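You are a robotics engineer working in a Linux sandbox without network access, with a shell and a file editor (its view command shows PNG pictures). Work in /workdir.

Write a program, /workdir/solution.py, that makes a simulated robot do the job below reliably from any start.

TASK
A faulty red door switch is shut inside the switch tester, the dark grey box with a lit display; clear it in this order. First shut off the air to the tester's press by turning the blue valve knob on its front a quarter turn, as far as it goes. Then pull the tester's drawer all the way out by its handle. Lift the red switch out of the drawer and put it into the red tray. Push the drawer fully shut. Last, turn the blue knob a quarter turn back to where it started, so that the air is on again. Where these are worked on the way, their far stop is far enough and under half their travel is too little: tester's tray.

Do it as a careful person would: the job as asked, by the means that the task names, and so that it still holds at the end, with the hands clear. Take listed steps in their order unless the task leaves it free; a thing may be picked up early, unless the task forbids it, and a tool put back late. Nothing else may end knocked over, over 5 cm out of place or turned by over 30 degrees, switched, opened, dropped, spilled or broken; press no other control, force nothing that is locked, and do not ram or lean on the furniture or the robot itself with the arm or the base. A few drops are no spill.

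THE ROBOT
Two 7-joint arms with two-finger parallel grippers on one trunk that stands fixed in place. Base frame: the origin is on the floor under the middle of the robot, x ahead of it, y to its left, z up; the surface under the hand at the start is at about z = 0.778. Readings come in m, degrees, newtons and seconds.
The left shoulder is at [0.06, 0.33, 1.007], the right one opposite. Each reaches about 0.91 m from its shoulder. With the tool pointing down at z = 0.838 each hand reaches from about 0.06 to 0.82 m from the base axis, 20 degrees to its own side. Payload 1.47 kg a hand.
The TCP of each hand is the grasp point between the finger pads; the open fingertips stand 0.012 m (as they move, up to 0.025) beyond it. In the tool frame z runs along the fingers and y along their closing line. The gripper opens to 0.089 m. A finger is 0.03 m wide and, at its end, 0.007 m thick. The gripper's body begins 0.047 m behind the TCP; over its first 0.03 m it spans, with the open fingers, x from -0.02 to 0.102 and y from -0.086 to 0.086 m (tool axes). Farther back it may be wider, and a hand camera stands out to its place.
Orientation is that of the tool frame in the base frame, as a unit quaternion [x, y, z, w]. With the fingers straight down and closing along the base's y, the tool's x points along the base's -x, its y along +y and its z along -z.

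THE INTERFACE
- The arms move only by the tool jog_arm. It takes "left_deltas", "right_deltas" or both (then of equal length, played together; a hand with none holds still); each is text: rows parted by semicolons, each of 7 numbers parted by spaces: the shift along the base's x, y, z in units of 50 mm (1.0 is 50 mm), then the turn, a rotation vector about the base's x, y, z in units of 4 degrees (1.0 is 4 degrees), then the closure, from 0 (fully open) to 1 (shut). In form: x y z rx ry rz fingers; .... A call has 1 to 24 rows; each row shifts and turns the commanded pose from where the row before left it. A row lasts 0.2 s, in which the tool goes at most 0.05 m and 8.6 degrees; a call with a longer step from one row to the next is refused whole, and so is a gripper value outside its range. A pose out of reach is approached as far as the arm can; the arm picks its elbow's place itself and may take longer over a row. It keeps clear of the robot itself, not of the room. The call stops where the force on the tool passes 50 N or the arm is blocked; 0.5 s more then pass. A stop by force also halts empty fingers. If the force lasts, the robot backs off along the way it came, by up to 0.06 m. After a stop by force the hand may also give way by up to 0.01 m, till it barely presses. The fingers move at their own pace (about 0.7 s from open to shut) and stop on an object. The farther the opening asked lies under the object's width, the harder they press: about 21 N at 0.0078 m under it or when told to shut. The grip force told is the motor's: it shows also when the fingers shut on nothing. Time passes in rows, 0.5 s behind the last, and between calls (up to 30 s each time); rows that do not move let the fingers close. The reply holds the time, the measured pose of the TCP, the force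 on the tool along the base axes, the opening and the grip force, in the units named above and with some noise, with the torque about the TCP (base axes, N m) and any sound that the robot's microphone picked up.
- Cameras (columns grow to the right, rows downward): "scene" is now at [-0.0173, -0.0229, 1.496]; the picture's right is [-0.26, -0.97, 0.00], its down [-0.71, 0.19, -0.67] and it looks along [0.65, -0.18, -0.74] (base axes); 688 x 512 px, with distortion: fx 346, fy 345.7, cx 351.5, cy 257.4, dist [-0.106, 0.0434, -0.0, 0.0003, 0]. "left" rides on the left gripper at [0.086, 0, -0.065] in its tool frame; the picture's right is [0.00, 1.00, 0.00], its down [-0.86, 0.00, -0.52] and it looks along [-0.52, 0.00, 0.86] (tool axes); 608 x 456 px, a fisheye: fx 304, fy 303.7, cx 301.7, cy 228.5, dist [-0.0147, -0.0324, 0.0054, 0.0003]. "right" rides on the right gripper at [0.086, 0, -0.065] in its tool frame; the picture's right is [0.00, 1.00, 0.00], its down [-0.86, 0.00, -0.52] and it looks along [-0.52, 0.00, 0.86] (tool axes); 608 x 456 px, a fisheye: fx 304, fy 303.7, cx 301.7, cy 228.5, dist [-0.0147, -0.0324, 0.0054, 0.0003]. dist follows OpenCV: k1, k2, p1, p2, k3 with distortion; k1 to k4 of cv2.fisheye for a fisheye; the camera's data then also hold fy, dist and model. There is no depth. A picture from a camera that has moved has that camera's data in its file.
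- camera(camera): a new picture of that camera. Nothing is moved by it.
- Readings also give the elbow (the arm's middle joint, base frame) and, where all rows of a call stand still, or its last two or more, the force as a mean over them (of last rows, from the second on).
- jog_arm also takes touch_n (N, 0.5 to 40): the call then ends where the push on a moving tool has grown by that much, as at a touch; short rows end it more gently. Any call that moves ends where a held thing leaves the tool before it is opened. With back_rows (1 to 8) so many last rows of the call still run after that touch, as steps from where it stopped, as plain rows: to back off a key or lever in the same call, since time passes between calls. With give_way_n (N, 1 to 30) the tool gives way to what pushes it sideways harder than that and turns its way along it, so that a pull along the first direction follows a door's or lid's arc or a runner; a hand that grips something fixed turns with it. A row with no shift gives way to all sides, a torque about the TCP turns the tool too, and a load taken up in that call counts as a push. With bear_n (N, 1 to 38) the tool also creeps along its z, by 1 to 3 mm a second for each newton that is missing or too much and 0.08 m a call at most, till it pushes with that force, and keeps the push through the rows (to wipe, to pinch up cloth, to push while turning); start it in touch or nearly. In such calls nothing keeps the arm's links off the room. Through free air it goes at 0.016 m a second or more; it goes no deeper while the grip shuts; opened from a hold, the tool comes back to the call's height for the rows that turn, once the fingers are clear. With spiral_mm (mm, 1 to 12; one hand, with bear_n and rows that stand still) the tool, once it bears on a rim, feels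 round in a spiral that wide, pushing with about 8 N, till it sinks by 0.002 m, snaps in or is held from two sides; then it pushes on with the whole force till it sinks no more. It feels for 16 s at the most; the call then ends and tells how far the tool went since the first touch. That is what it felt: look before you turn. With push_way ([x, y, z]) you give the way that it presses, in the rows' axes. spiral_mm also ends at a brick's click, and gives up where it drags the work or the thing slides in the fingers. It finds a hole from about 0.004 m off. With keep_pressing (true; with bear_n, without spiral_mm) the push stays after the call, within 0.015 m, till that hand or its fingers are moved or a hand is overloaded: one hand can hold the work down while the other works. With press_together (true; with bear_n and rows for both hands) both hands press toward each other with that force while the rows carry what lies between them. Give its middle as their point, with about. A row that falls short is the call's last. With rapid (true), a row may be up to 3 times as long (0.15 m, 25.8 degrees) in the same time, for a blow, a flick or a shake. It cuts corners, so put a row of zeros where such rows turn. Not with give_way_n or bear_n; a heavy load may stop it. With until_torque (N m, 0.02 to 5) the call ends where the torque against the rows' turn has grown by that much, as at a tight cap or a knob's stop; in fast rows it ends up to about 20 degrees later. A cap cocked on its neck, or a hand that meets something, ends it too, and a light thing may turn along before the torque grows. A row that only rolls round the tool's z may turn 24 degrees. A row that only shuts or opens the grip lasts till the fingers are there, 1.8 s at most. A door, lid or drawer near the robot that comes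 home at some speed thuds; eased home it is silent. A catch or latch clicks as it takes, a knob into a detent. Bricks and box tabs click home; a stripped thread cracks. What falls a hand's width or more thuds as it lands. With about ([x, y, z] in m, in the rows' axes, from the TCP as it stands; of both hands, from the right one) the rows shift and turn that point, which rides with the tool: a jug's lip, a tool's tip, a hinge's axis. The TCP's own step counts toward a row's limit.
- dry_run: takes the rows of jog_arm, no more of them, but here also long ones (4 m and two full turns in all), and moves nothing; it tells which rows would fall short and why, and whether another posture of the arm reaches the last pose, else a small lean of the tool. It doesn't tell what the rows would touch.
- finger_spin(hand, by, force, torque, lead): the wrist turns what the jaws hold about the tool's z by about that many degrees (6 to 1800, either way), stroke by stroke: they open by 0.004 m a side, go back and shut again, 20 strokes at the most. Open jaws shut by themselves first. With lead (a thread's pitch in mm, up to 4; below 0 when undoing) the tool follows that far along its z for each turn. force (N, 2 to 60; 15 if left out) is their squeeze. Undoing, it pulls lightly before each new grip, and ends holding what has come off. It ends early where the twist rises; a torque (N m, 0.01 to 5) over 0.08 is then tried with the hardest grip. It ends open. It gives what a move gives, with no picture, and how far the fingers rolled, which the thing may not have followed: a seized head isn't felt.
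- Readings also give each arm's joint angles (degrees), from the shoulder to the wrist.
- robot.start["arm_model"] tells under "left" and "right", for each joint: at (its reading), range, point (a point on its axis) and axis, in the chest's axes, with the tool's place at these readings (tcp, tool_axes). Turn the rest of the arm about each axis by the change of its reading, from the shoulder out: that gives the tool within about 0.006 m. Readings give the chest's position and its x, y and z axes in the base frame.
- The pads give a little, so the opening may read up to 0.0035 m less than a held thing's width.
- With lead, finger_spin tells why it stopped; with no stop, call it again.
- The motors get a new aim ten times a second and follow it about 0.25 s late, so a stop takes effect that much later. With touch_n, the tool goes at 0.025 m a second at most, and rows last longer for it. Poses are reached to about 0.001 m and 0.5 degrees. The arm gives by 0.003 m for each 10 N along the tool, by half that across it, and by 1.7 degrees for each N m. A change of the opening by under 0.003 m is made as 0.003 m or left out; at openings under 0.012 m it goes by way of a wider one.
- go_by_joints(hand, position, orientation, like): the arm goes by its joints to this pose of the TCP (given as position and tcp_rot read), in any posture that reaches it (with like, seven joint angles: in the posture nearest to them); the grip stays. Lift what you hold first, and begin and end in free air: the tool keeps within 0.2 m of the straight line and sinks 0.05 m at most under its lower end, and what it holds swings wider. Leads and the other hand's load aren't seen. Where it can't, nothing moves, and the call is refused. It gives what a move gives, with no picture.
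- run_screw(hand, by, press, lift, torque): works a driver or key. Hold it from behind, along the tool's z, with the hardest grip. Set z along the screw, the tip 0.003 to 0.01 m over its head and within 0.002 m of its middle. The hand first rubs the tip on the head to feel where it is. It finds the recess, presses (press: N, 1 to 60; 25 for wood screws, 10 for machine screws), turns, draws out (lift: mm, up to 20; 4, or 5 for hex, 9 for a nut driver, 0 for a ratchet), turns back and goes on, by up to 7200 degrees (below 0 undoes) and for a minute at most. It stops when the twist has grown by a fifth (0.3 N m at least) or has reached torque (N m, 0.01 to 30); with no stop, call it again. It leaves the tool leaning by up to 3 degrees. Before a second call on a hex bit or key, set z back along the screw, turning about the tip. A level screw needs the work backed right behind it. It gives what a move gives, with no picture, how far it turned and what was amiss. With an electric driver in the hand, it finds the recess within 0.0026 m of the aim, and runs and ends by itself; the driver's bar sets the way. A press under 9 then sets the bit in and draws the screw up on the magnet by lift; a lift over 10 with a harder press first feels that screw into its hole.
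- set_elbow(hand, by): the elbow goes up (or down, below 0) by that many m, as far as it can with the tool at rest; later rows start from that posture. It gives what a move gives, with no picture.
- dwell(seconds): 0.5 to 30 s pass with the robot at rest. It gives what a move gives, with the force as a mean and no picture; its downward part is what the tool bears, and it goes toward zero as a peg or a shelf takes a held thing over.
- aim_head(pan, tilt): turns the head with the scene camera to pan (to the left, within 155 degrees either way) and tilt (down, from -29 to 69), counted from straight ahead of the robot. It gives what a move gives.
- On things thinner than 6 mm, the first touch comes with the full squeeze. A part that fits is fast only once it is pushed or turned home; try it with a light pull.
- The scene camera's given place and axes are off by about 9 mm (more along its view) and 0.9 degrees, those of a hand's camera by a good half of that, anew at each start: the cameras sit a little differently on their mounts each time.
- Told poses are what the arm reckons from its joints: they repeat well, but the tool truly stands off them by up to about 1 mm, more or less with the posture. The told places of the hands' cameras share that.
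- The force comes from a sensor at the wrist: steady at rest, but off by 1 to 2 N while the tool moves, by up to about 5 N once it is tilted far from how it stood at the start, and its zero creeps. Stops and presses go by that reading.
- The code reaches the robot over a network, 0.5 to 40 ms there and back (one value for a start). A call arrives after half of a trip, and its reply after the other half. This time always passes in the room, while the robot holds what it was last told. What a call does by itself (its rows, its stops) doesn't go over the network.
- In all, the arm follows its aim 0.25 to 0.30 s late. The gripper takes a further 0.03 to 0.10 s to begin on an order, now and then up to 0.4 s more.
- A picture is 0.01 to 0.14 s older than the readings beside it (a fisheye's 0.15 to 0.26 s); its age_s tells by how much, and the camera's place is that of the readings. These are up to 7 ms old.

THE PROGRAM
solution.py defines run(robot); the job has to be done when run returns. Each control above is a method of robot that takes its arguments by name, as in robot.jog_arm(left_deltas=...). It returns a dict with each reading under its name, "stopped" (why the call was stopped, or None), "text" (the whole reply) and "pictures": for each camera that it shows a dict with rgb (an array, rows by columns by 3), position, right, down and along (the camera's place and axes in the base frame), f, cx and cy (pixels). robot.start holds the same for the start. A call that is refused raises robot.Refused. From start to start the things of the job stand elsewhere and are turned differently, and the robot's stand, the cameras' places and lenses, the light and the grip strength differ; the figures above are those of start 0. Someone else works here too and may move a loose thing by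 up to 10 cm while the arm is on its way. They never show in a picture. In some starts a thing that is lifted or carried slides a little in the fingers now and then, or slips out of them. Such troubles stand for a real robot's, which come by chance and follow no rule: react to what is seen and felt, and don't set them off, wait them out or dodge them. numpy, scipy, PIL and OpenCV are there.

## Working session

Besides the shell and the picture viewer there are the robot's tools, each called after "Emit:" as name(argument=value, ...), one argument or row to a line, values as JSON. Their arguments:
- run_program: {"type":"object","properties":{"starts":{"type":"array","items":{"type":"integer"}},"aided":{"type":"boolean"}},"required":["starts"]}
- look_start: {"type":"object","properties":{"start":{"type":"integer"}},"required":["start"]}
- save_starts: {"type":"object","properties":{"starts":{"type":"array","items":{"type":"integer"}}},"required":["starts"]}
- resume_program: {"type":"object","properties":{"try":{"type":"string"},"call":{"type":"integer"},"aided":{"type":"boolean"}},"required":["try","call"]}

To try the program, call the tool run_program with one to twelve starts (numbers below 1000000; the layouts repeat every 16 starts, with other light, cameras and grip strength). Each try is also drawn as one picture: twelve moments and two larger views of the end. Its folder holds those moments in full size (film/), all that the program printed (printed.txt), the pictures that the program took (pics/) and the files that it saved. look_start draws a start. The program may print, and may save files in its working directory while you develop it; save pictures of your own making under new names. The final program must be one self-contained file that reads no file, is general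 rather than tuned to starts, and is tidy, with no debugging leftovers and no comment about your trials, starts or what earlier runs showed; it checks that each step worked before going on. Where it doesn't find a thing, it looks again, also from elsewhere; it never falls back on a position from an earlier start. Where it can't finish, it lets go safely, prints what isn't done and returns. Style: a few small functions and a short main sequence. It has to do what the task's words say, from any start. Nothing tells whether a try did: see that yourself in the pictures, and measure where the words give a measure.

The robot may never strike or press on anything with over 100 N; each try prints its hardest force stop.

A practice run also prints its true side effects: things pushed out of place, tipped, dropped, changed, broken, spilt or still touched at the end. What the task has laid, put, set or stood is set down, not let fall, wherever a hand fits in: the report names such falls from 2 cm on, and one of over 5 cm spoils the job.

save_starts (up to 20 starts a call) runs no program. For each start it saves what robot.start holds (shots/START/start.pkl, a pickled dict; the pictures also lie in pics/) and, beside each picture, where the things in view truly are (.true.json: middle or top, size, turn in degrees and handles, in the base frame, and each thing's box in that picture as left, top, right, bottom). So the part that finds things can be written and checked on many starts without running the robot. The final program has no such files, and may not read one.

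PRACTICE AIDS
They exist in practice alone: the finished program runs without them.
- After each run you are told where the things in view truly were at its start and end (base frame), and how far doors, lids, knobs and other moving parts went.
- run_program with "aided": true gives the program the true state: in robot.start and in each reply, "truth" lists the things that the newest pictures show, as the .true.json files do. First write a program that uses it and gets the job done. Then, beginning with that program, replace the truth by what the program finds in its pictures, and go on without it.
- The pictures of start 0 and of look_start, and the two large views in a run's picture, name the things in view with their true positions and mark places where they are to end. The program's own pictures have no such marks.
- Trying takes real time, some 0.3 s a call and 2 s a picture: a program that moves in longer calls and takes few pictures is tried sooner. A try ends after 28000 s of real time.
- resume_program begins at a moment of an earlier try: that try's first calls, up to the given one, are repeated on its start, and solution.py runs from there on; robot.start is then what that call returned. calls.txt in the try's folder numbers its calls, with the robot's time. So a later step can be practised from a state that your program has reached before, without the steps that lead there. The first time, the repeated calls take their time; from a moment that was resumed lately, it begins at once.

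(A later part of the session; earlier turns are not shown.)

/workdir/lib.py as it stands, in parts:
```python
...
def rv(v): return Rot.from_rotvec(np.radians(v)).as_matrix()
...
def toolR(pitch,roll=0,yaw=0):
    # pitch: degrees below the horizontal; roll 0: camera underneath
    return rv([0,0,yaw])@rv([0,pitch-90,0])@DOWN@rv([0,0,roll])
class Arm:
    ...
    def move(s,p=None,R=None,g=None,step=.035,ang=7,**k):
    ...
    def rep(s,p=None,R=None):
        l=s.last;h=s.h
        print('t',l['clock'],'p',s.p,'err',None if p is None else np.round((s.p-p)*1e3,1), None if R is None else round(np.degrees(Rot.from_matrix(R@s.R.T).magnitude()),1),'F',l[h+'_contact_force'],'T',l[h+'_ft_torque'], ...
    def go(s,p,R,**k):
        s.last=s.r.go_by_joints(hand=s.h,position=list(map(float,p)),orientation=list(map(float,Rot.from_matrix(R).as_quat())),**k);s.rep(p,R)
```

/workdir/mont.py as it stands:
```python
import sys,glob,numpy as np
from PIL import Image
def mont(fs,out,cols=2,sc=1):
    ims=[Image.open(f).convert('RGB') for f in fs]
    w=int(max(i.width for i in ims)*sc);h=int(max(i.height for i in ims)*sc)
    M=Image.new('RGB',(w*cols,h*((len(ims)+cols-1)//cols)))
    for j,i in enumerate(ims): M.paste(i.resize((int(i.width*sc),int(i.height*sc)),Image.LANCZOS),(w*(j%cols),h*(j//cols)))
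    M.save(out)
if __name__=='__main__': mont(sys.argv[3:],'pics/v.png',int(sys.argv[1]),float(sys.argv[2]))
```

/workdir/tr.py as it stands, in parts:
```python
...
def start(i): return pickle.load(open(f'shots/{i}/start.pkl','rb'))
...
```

View /workdir/pics/v.png

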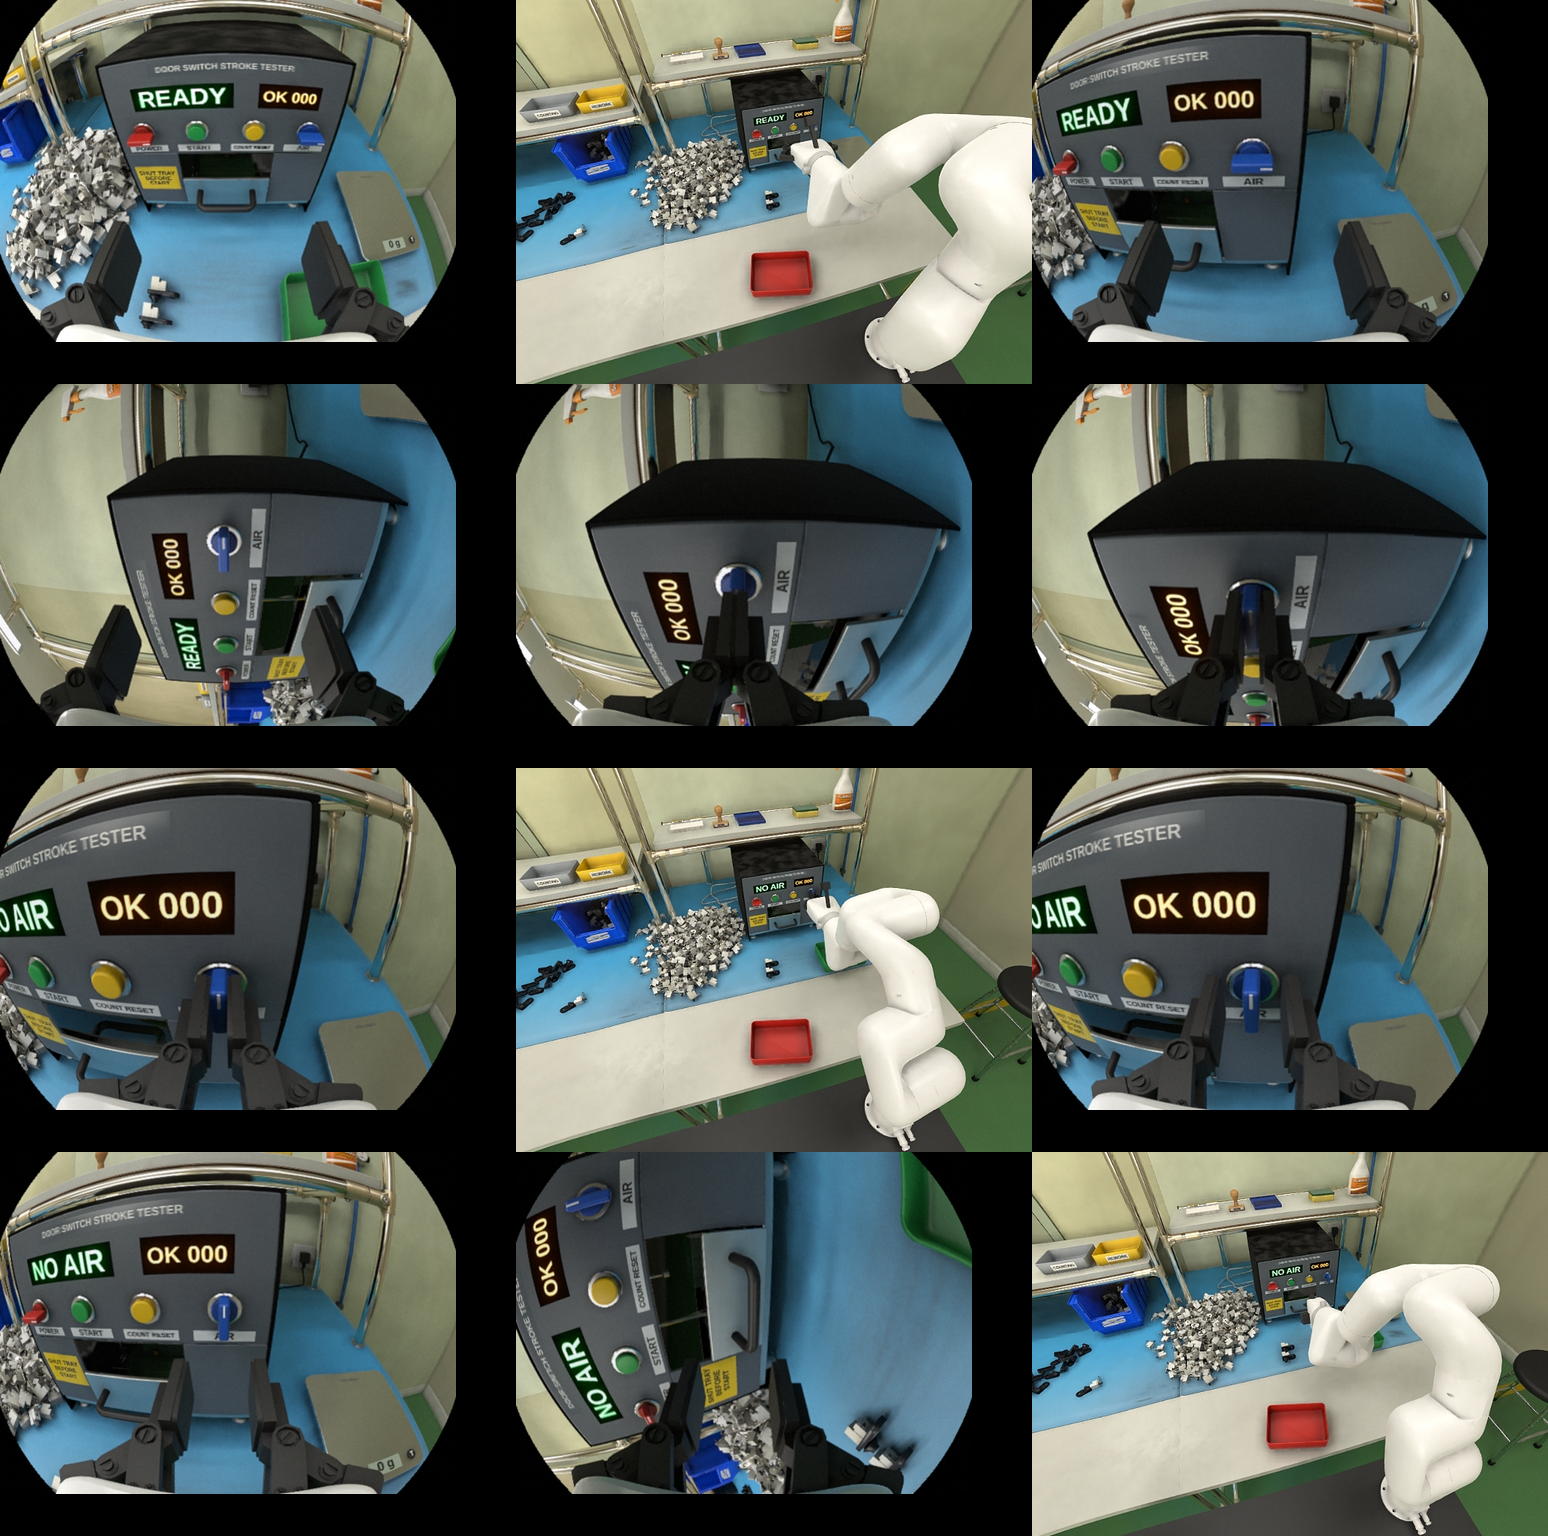

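```bash
cd /workdir; cat lib.py > solution.py; cat >> solution.py <<'E'
def run(robot):
    T={t['name']:t for t in robot.start['truth']}
    h=np.array(T["tester's tray"]['handles'][0])
    hand,other=('right','left') if h[1]<0 else ('left','right')
    a=Arm(robot,hand); a.g=.6
    cam=lambda c=hand: robot.camera(camera=c)
    R=toolR(30,-90); z=R[:,2]
    a.move(h-.04*z,R); cam()
    a.move(h-.008*z,R,step=.005,touch_n=5); cam()
    a.move(g=1);a.move(); cam()
    a.move(a.p-[.17,0,0],step=.015);cam()
    a.move(a.p-[.035,0,0],step=.004,touch_n=8);cam();cam('scene')
    a.move(g=.6)
    a.move(a.p-.04*z); cam()
    a.move(a.p+[0,0,.12]); cam()
    a.move([h[0]-.17,h[1],1.0],toolR(30,180)); cam()
    r=cam()
    print([t for t in r['truth'] if 'red' in t['name'] or 'tester' in t['name']])
    a.go([h[0]-.12,h[1],1.0],toolR(80,0),like=[20,0,20,100,0,80,-140]);a.move(g=0); r=cam();cam('scene')
    print([t for t in r['truth'] if 'red' in t['name'] or 'tester' in t['name']])
E
```

```text
(no output)
```

Emit:
resume_program(
  try="runs/003_start0",
  call=31,
  aided=true,
)

```text
start 0: the program ran to its end; ended at 57 s after 24 calls; force stops 0; side effects: none; picture: runs/004_start0/film.png
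truly, at the start (base frame, m): tester's air valve middle [0.758, -0.355, 0.968], turned to 90.0 degrees (shut 0.0, open 90.0); tester's tray middle [0.853, -0.252, 0.837], slid to 0.0 (shut 0.0, open 0.19); red reject tray middle [0.304, -0.104, 0.8], turned 77.0 degrees; rubber cover middle [0.564, -0.149, 0.791], turned -90.0 degrees; covered door switch middle [0.581, -0.149, 0.791], turned -90.0 degrees; bare door switch middle [0.554, 0.132, 0.798], turned -52.0 degrees; bare door switch middle [0.599, 0.058, 0.788], turned -33.0 degrees; bare door switch middle [0.598, 0.099, 0.805], turned -63.0 degrees; bare door switch middle [0.627, 0.1, 0.821], turned 91.0 degrees; bare door switch middle [0.621, 0.122, 0.832], turned 157.0 degrees; bare door switch middle [0.622, 0.113, 0.811], turned -64.0 degrees; bare door switch middle [0.575, 0.149, 0.788], turned 169.0 degrees; rubber cover middle [0.609, -0.157, 0.791], turned -90.0 degrees; bare door switch middle [0.642, 0.066, 0.803], turned 83.0 degrees; bare door switch middle [0.606, 0.103, 0.788], turned 91.0 degrees; covered door switch middle [0.626, -0.157, 0.791], turned -90.0 degrees
truly, at the end (base frame, m): tester's air valve middle [0.758, -0.355, 0.968], turned to -0.0 degrees (shut 0.0, open 90.0); tester's tray middle [0.663, -0.252, 0.837], slid to 0.19 (shut 0.0, open 0.19); red master switch middle [0.75, -0.253, 0.846], turned -90.0 degrees; red reject tray middle [0.304, -0.104, 0.8], turned 77.0 degrees; start button middle [0.765, -0.215, 0.968], slid to -0.0 (shut 0.0, open 0.004); count reset button middle [0.765, -0.285, 0.968], slid to -0.0 (shut 0.0, open 0.004); tester's power switch middle [0.758, -0.145, 0.968], turned to 90.0 degrees (shut 0.0, open 90.0); rubber cover middle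 [0.733, -0.253, 0.846], turned -90.0 degrees; rubber cover middle [0.609, -0.157, 0.791], turned -90.0 degrees; covered door switch middle [0.626, -0.157, 0.791], turned -90.0 degrees; cover's boot middle [0.599, -0.143, 0.791], slid to 0.0 (shut 0.0, open 0.004); rubber cover middle [0.564, -0.149, 0.791], turned -90.0 degrees; covered door switch middle [0.581, -0.149, 0.791], turned -90.0 degrees; cover's boot middle [0.554, -0.135, 0.791], slid to 0.0 (shut 0.0, open 0.004); green OK tray middle [0.58, -0.415, 0.802], turned -90.0 degrees; bare door switch middle [0.725, -0.049, 0.801], turned -74.0 degrees
truly, parts that move: tester's air valve turns from 0 (shut) to 90 (open) degrees: 90 at the start, -0 to 90 on the way, -0 at the end; tester's tray slides from 0 (shut) to 190 (open) mm: 0 at the start, 0 to 190 on the way, 190 at the end; start button slides from 0 (shut) to 4 (open) mm: -0 at the start, -0 to -0 on the way, -0 at the end; count reset button slides from 0 (shut) to 4 (open) mm: -0 at the start, -0 to -0 on the way, -0 at the end; tester's power switch turns from 0 (shut) to 90 (open) degrees: 90 at the start, 90 to 90 on the way, 90 at the end; parts scale tare button slides from 0 (shut) to 2 (open) mm: -0 at the start, -0 to -0 on the way, -0 at the end; tester's ram slides from 0 (shut) to 27 (open) mm: -0 at the start, -0 to -0 on the way, -0 at the end; cover's boot slides from 0 (shut) to 4 (open) mm: 0 at the start, 0 to 0 on the way, 0 at the end
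'handles': [[0.539, -0.25, 0.858]], 'moves': 'slides', 'axis': [-1.0, 0.0, 0.0], 'now': 0.19, 'shut_open': [0.0, 0.19]}, {'name': 'red master switch', 'centre': [0.75, -0.253, 0.846], 'size': [0.045, 0.018, 0.028], 'yaw': -90.0, 'tilt': 90, 'foot_top_z': [0.837, 0.855]}, {'name': 'red reject tray', 'centre': [0.304, -0.104, 0.8], 'size': [0.17, 0.12, 0.045], 'yaw': 77.0, 'tilt': 0, 'foot_top_z': [0.778, 0.823]}, {'name': "tester's power switch", 'centre': [0.758, -0.145, 0.968], 'handles': [[0.752, -0.145, 0.968]], 'moves': 'turns', 'axis': [1.0, 0.0, 0.0], 'pivot': [0.77, -0.145, 0.968], 'now': 90.0, 'shut_open': [0.0, 90.0]}, {'name': 'covered door switch', 'centre': [0.581, -0.149, 0.791], 'size': [0.045, 0.018, 0.028], 'yaw': -90.0, 'tilt': 90, 'foot_top_z': [0.782, 0.8]}, {'name': 'covered door switch', 'centre': [0.626, -0.157, 0.791], 'size': [0.045, 0.018, 0.028], 'yaw': -90.0, 'tilt': 90, 'foot_top_z': [0.782, 0.8]}]
t 55.8 p [ 0.6094 -0.2504  1.0003] err [ 0.4 -0.4  0.3] 0.3 F [0.2, 0.1, -0.2] T [-0.01, 0.03, -0.02] w 0.0353 0.0 q [-2.5, 7.9, 11.9, 104.9, -3.6, 57.4, -169.3] stop None
t 57.0 p [ 0.6092 -0.2502  1.0004] err [-0.2  0.2  0.1] 0.0 F [0.2, 0.0, -0.1] T [0.0, 0.03, -0.02] w 0.0889 0.0 q [-2.5, 7.8, 12.0, 105.0, -3.7, 57.3, -169.2] stop None
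[{'name': "tester's air valve", 'centre': [0.758, -0.355, 0.968], 'handles': [[0.752, -0.355, 0.968]], 'moves': 'turns', 'axis': [1.0, 0.0, 0.0], 'pivot': [0.77, -0.355, 0.968], 'now': -0.0, 'shut_open': [0.0, 90.0]}, {'name': "tester's tray", 'centre': [0.663, -0.252, 0.837], 'handles': [[0.539, -0.25, 0.858]], 'moves': 'slides', 'axis': [-1.0, 0.0, 0.0], 'now': 0.19, 'shut_open': [0.0, 0.19]}, {'name': 'red master switch', 'centre': [0.75, -0.253, 0.846], 'size': [0.045, 0.018, 0.028], 'yaw': -90.0, 'tilt': 90, 'foot_top_z': [0.837, 0.855]}, {'name': 'red reject tray', 'centre': [0.304, -0.104, 0.8], 'size': [0.17, 0.12, 0.045], 'yaw': 77.0, 'tilt': 0, 'foot_top_z': [0.778, 0.823]}, {'name': "tester's power switch", 'centre': [0.758, -0.145, 0.968], 'handles': [[0.752, -0.145, 0.968]], 'moves': 'turns', 'axis': [1.0, 0.0, 0.0], 'pivot': [0.77, -0.145, 0.968], 'now': 90.0, 'shut_open': [0.0, 90.0]}, {'name': 'covered door switch', 'centre': [0.626, -0.157, 0.791], 'size': [0.045, 0.018, 0.028], 'yaw': -90.0, 'tilt': 90, 'foot_top_z': [0.782, 0.8]}, {'name': 'covered door switch', 'centre': [0.581, -0.149, 0.791], 'size': [0.045, 0.018, 0.028], 'yaw': -90.0, 'tilt': 90, 'foot_top_z': [0.782, 0.8]}]
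```

```bash
cd /workdir; grep '^t ' runs/004_start0/printed.txt | cut -c1-230; ls runs/004_start0/pics/*.png | xargs -n1 basename | xargs; python3 mont.py 3 .8 $(ls runs/004_start0/pics/*.png | tail -11 | sed -n '2,7p;9,11p')
```

```text
t 35.3 p [ 0.695  -0.2502  0.878 ] err [ 0.6 -0.2  0. ] 0.3 F [0.6, 0.5, 0.1] T [-0.02, 0.06, -0.07] w 0.036 0.1 q [2.0, 32.8, 13.7, 126.4, 23.1, -41.7, 72.7] stop None
t 37.4 p [ 0.7217 -0.2507  0.8616] err [-0.4 -0.7 -0.4] 0.3 F [-0.1, 0.4, 0.0] T [-0.04, 0.01, -0.05] w 0.036 0.0 q [2.8, 38.2, 12.4, 119.5, 23.2, -40.2, 71.2] stop None
t 38.6 p [ 0.722  -0.2508  0.8621] err [ 0.3 -0.1  0.5] 0.2 F [0.8, 0.3, 1.3] T [-0.06, 0.05, -0.01] w 0.0095 20.6 q [2.8, 38.1, 12.3, 119.5, 23.2, -40.2, 71.1] stop None
t 39.4 p [ 0.722  -0.2508  0.8621] err [0. 0. 0.] 0.0 F [0.9, 0.1, 1.7] T [-0.06, 0.01, 0.05] w 0.0095 20.4 q [2.8, 38.2, 12.3, 119.5, 23.2, -40.2, 71.1] stop None
t 42.4 p [ 0.5515 -0.2506  0.862 ] err [-0.5  0.2 -0.1] 0.2 F [0.3, -0.6, 3.1] T [-0.1, -0.08, -0.08] w 0.0095 21.1 q [1.1, 23.8, 18.9, 154.3, 23.1, -59.9, 80.2] stop None
t 44.5 p [ 0.5326 -0.2508  0.8623] err [16.1 -0.2  0.3] 0.2 F [1.0, -0.4, 1.2] T [-0.03, -0.06, 0.0] w 0.0095 20.7 q [1.4, 22.6, 19.6, 157.7, 23.7, -61.9, 81.3] stop stopped in row 8 (right hand): the force on the tool changed by 
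t 46.0 p [ 0.5324 -0.2507  0.8618] err [-0.2  0.1 -0.5] 0.5 F [0.1, 0.1, 0.3] T [-0.02, 0.05, -0.03] w 0.0353 0.0 q [1.3, 22.1, 19.7, 157.8, 23.8, -61.0, 81.3] stop None
t 47.0 p [ 0.4976 -0.2503  0.8814] err [-0.2  0.4 -0.4] 0.0 F [-0.2, 0.6, 0.2] T [-0.04, 0.03, -0.09] w 0.0353 0.1 q [2.1, 14.0, 22.1, 165.0, 26.7, -60.0, 83.2] stop None
t 48.4 p [ 0.4975 -0.2503  1.0018] err [-0.1  0.   0.4] 0.0 F [-0.1, 0.4, 0.1] T [-0.02, 0.02, -0.07] w 0.0353 0.0 q [0.8, -21.2, 27.1, 163.9, 43.4, -25.1, 71.3] stop None
t 51.7 p [ 0.5593 -0.2507  1.0002] err [ 0.3 -0.7  0.2] 0.2 F [0.0, 1.0, -0.1] T [-0.06, -0.01, -0.13] w 0.0353 0.0 q [-32.5, -12.6, 49.3, 155.6, 20.2, -26.1, -1.9] stop None
t 55.8 p [ 0.6094 -0.2504  1.0003] err [ 0.4 -0.4  0.3] 0.3 F [0.2, 0.1, -0.2] T [-0.01, 0.03, -0.02] w 0.0353 0.0 q [-2.5, 7.9, 11.9, 104.9, -3.6, 57.4, -169.3] stop None
t 57.0 p [ 0.6092 -0.2502  1.0004] err [-0.2  0.2  0.1] 0.0 F [0.2, 0.0, -0.1] T [0.0, 0.03, -0.02] w 0.0889 0.0 q [-2.5, 7.8, 12.0, 105.0, -3.7, 57.3, -169.2] stop None
037_scene.png 039_right.png 041_right.png 045_right.png 047_right.png 050_right.png 051_scene.png 054_right.png 056_right.png 059_right.png 060_right.png 064_right.png 065_scene.png
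```

View /workdir/pics/v.png

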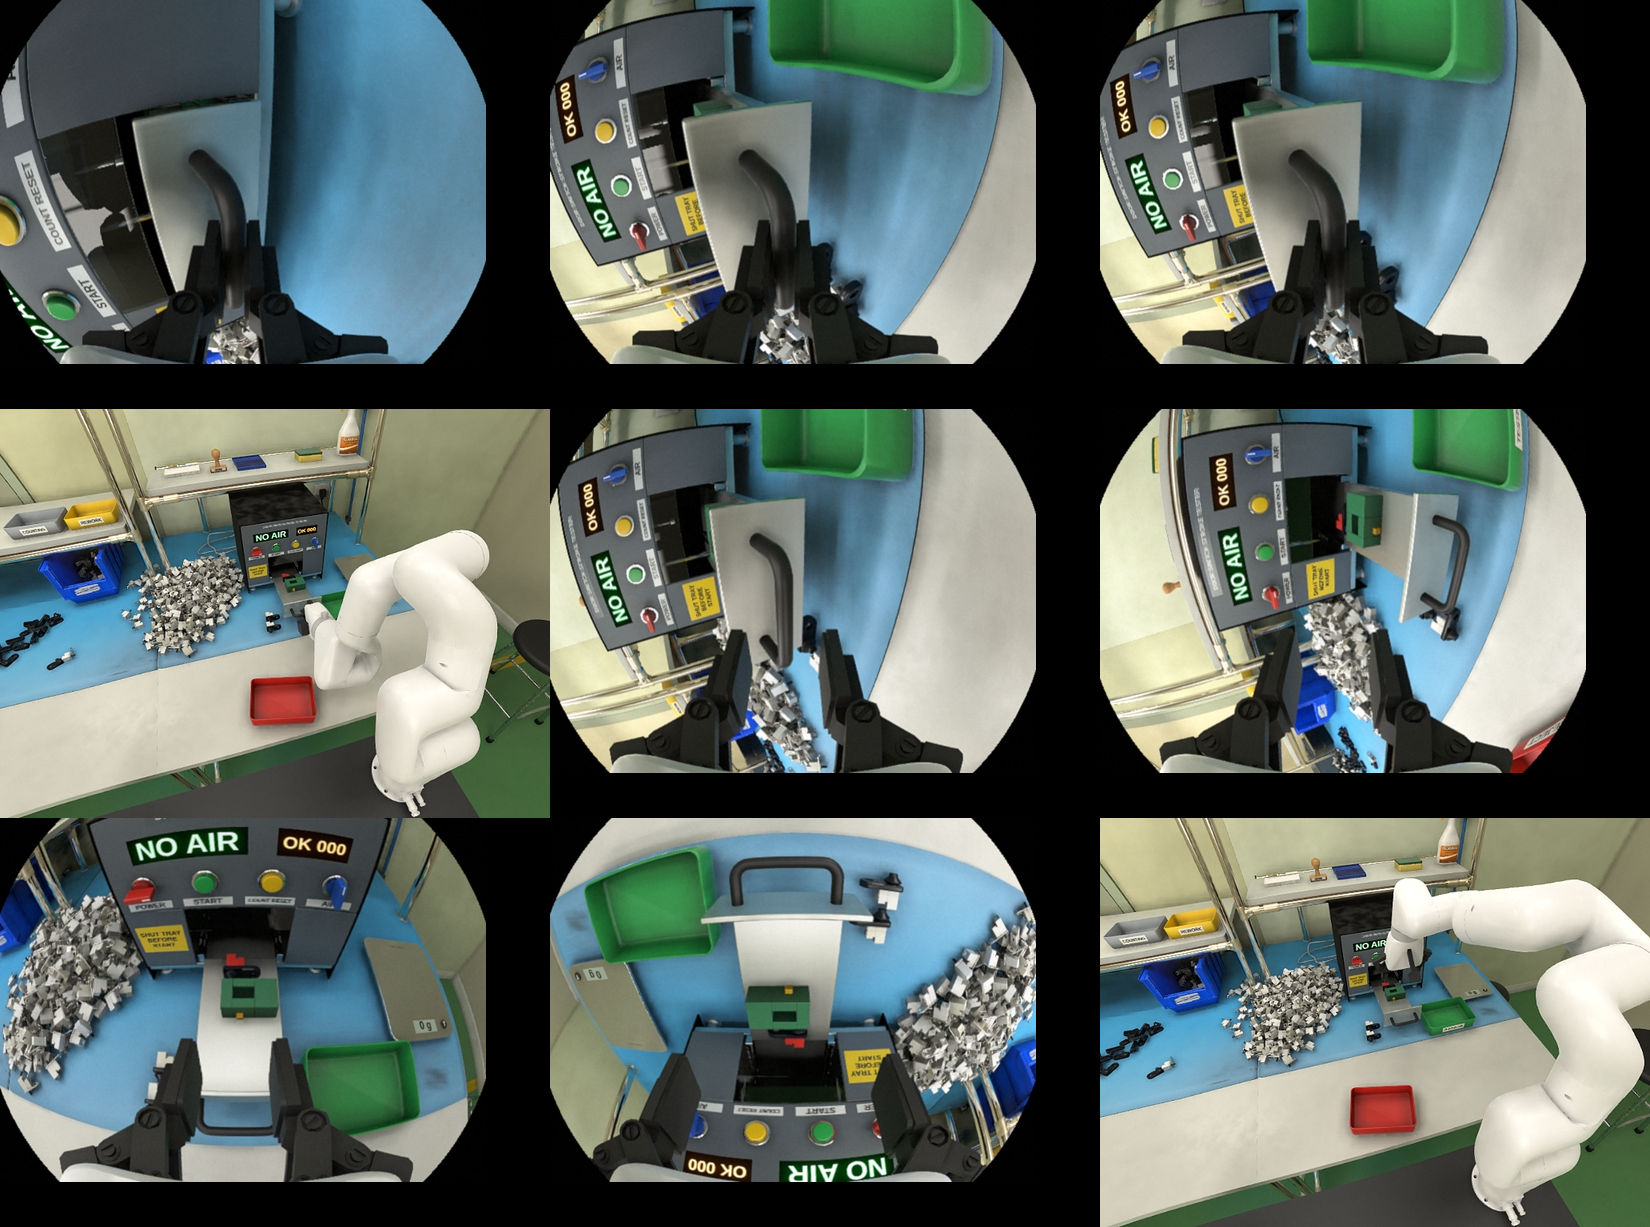

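```bash
cd /workdir; python3 -c "
from PIL import Image
d='runs/004_start0/pics/'
M=Image.new('RGB',(1500,500))
for j,(f,c) in enumerate([('060',(305,205)),('064',(285,245)),('056',(320,140))]):
    M.paste(Image.open(d+f+'_right.png').crop((c[0]-55,c[1]-55,c[0]+55,c[1]+55)).resize((500,500),Image.BICUBIC),(500*j,0))
M.save('pics/v.png')"; cat runs/004_start0/calls.txt | tail -26 | xargs
```

```text
30 34.3 s camera 31 34.3 s camera 32 35.3 s jog_arm 33 35.4 s camera 34 37.4 s jog_arm 35 37.4 s camera 36 38.6 s jog_arm 37 39.4 s jog_arm 38 39.4 s camera 39 42.4 s jog_arm 40 42.5 s camera 41 44.5 s jog_arm 42 44.6 s camera 43 44.6 s camera 44 46.0 s jog_arm 45 47.0 s jog_arm 46 47.0 s camera 47 48.4 s jog_arm 48 48.5 s camera 49 51.7 s jog_arm 50 51.7 s camera 51 51.8 s camera 52 55.8 s go_by_joints 53 57.0 s jog_arm 54 57.1 s camera 55 57.1 s camera
```

View /workdir/pics/v.png

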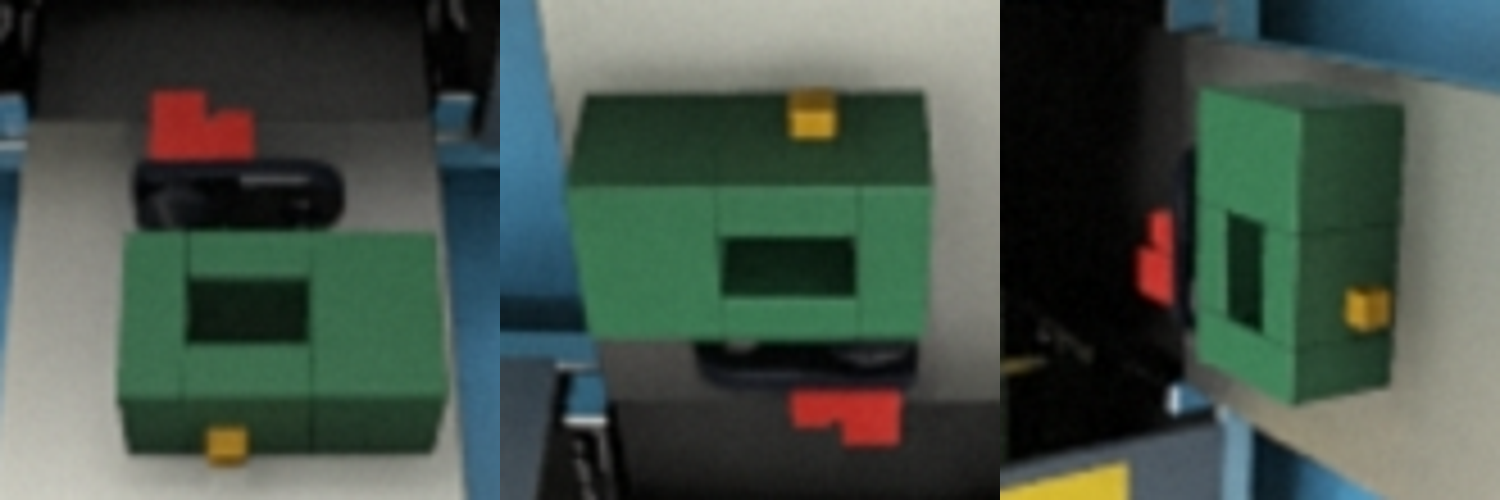

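```bash
cd /workdir; cat > vis.py <<'E'
import json,glob,numpy as np,cv2
from PIL import Image
def load(f):
    p=json.load(open(f[:-4]+'.json'));p={k:(np.array(v) if isinstance(v,list) else v) for k,v in p.items()};p['rgb']=np.array(Image.open(f).convert('RGB'));return p
def project(pic,P):
    c=(np.asarray(P,float)-pic['position'])@np.array([pic['right'],pic['down'],pic['along']]).T
    x,y,z=c[...,0],c[...,1],c[...,2];k=pic['dist']
    if pic['model']=='fisheye':
        r=np.hypot(x,y)+1e-9;t=np.arctan2(r,z);s=t*(1+k[0]*t**2+k[1]*t**4+k[2]*t**6+k[3]*t**8)/r;u,v=x*s,y*s
    else:
        x,y=x/z,y/z;r=x*x+y*y;s=1+k[0]*r+k[1]*r*r+k[4]*r**3
        u=x*s+2*k[2]*x*y+k[3]*(r+2*x*x);v=y*s+k[2]*(r+2*y*y)+2*k[3]*x*y
    return np.stack([u*pic['f']+pic['cx'],v*pic['fy']+pic['cy']],-1)
def rect(pic,o,a,b,ra,rb,res):
    A,B=np.meshgrid(np.arange(*ra,res),np.arange(*rb,res))
    uv=project(pic,np.array(o)+A[...,None]*np.array(a)+B[...,None]*np.array(b)).astype('f4')
    return cv2.remap(pic['rgb'],uv[...,0],uv[...,1],cv2.INTER_CUBIC)
def grid(im,ra,rb,res,st=.01):
    im=im.copy()
    for a in np.arange(np.ceil(ra[0]/st)*st,ra[1],st):
        x=int(round((a-ra[0])/res));big=round(a/st)%5==0;cv2.line(im,(x,0),(x,14 if big else 6),(255,0,255))
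        if big: cv2.putText(im,'%d'%round(a*1e3),(x+2,26),0,.4,(255,0,255))
    for a in np.arange(np.ceil(rb[0]/st)*st,rb[1],st):
        x=int(round((a-rb[0])/res));big=round(a/st)%5==0;cv2.line(im,(0,x),(14 if big else 6,x),(255,0,255))
        if big: cv2.putText(im,'%d'%round(a*1e3),(16,x+4),0,.4,(255,0,255))
    return im
E
python3 -c "
from vis import *
ra,rb=(-.16,.16),(-.13,.19)
ims=[grid(rect(load(f),[.77,-.25,.968],[0,-1,0],[0,0,-1],ra,rb,.0005),ra,rb,.0005) for f in ['runs/003_start0/pics/004_right.png','runs/002_start0/pics/004_right.png']]
Image.fromarray(np.hstack(ims)).save('pics/v.png')"
```

```text
(no output)
```

View /workdir/pics/v.png

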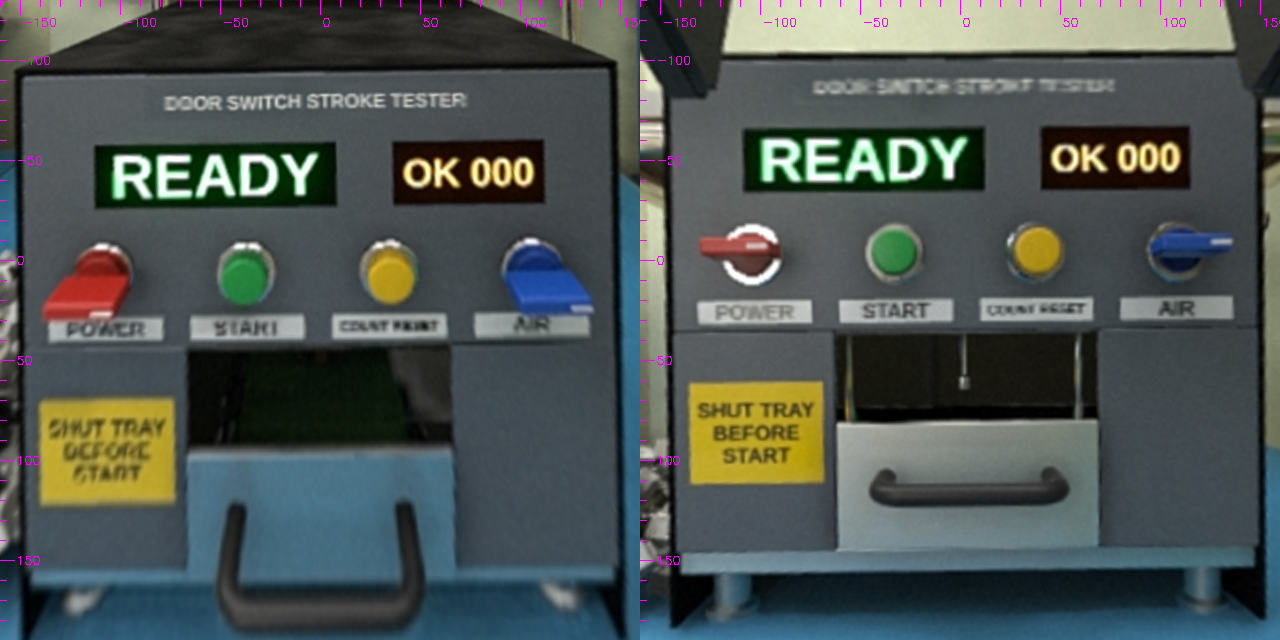

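```bash
cd /workdir; sed -i "s/        print('t',l\['clock'\]/        log('t',l['clock']/" lib.py; cat >> lib.py <<'E'
def log(*a):
    with open('log.txt','a') as f: print(*a,file=f)
E
cat lib.py > solution.py; cat >> solution.py <<'E'
def run(robot):
    T={t['name']:t for t in robot.start['truth']}
    O=np.array(T["tester's air valve"]['pivot'])+[0,.105,0]
    hand='right' if O[1]<0 else 'left'
    a=Arm(robot,hand); l=Arm(robot,'left'); r=Arm(robot,'right')
    rl=[]
    for b,sg in ((l,1),(r,-1)):
        d=(np.array([.25,sg*.45,1.2])-b.p)/14/.05
        rl.append(';'.join(['%f %f %f 0 0 0 0'%tuple(d)]*14))
    a.last=robot.jog_arm(left_deltas=rl[0],right_deltas=rl[1]); a.rep()
    robot.aim_head(pan=0,tilt=45)
    cam=lambda c=hand: robot.camera(camera=c)
    cam('scene')
    a.go(O+[-.21,0,.06],toolR(15,180),like=[0,0,0,140,0,-40,0]); cam()
    a.move(O+[-.16,0,.03],toolR(35,180)); cam()
    a.move(O+[-.14,-.03,0],toolR(10,-90),ang=8); cam()
    k=O+[-.035,-.105,0]
    a.move(k-[.07,0,0],toolR(0,-90),g=.65); cam()
    a.move(k,step=.01)
    a.move(g=1)
    a.move(R=rv([-96,0,0])@a.R,ang=4.2,until_torque=.35)
    a.move(g=.65)
    a.move(k-[.08,0,0]); cam()
    h=O+[-.041,0,-.11];R=toolR(30,-90); z=R[:,2]
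    a.move(h-.08*z,R,g=.6); cam()
    a.move(h-.008*z,R,step=.01)
    a.move(g=1)
    a.move(a.p-[.175,0,0],step=.015)
    a.move(a.p-[.035,0,0],step=.004,touch_n=8)
    a.move(g=.6)
    a.move(a.p-.04*z)
    a.move(a.p+[0.02,0,.12])
    a.go(O+[-.16,0,.03],toolR(65,0),like=[20,0,20,100,0,80,-140]);a.move(g=0); cam()
    a.move(O+[-.09,0,.03]); r=cam()
    print([(t['name'],np.round(t['centre']-O,3),t['yaw'],t['tilt']) for t in r['truth'] if 'master' in t['name'] or 'rubber' in t['name'] and t['centre'][2]>.82])
E
```

```text
(no output)
```

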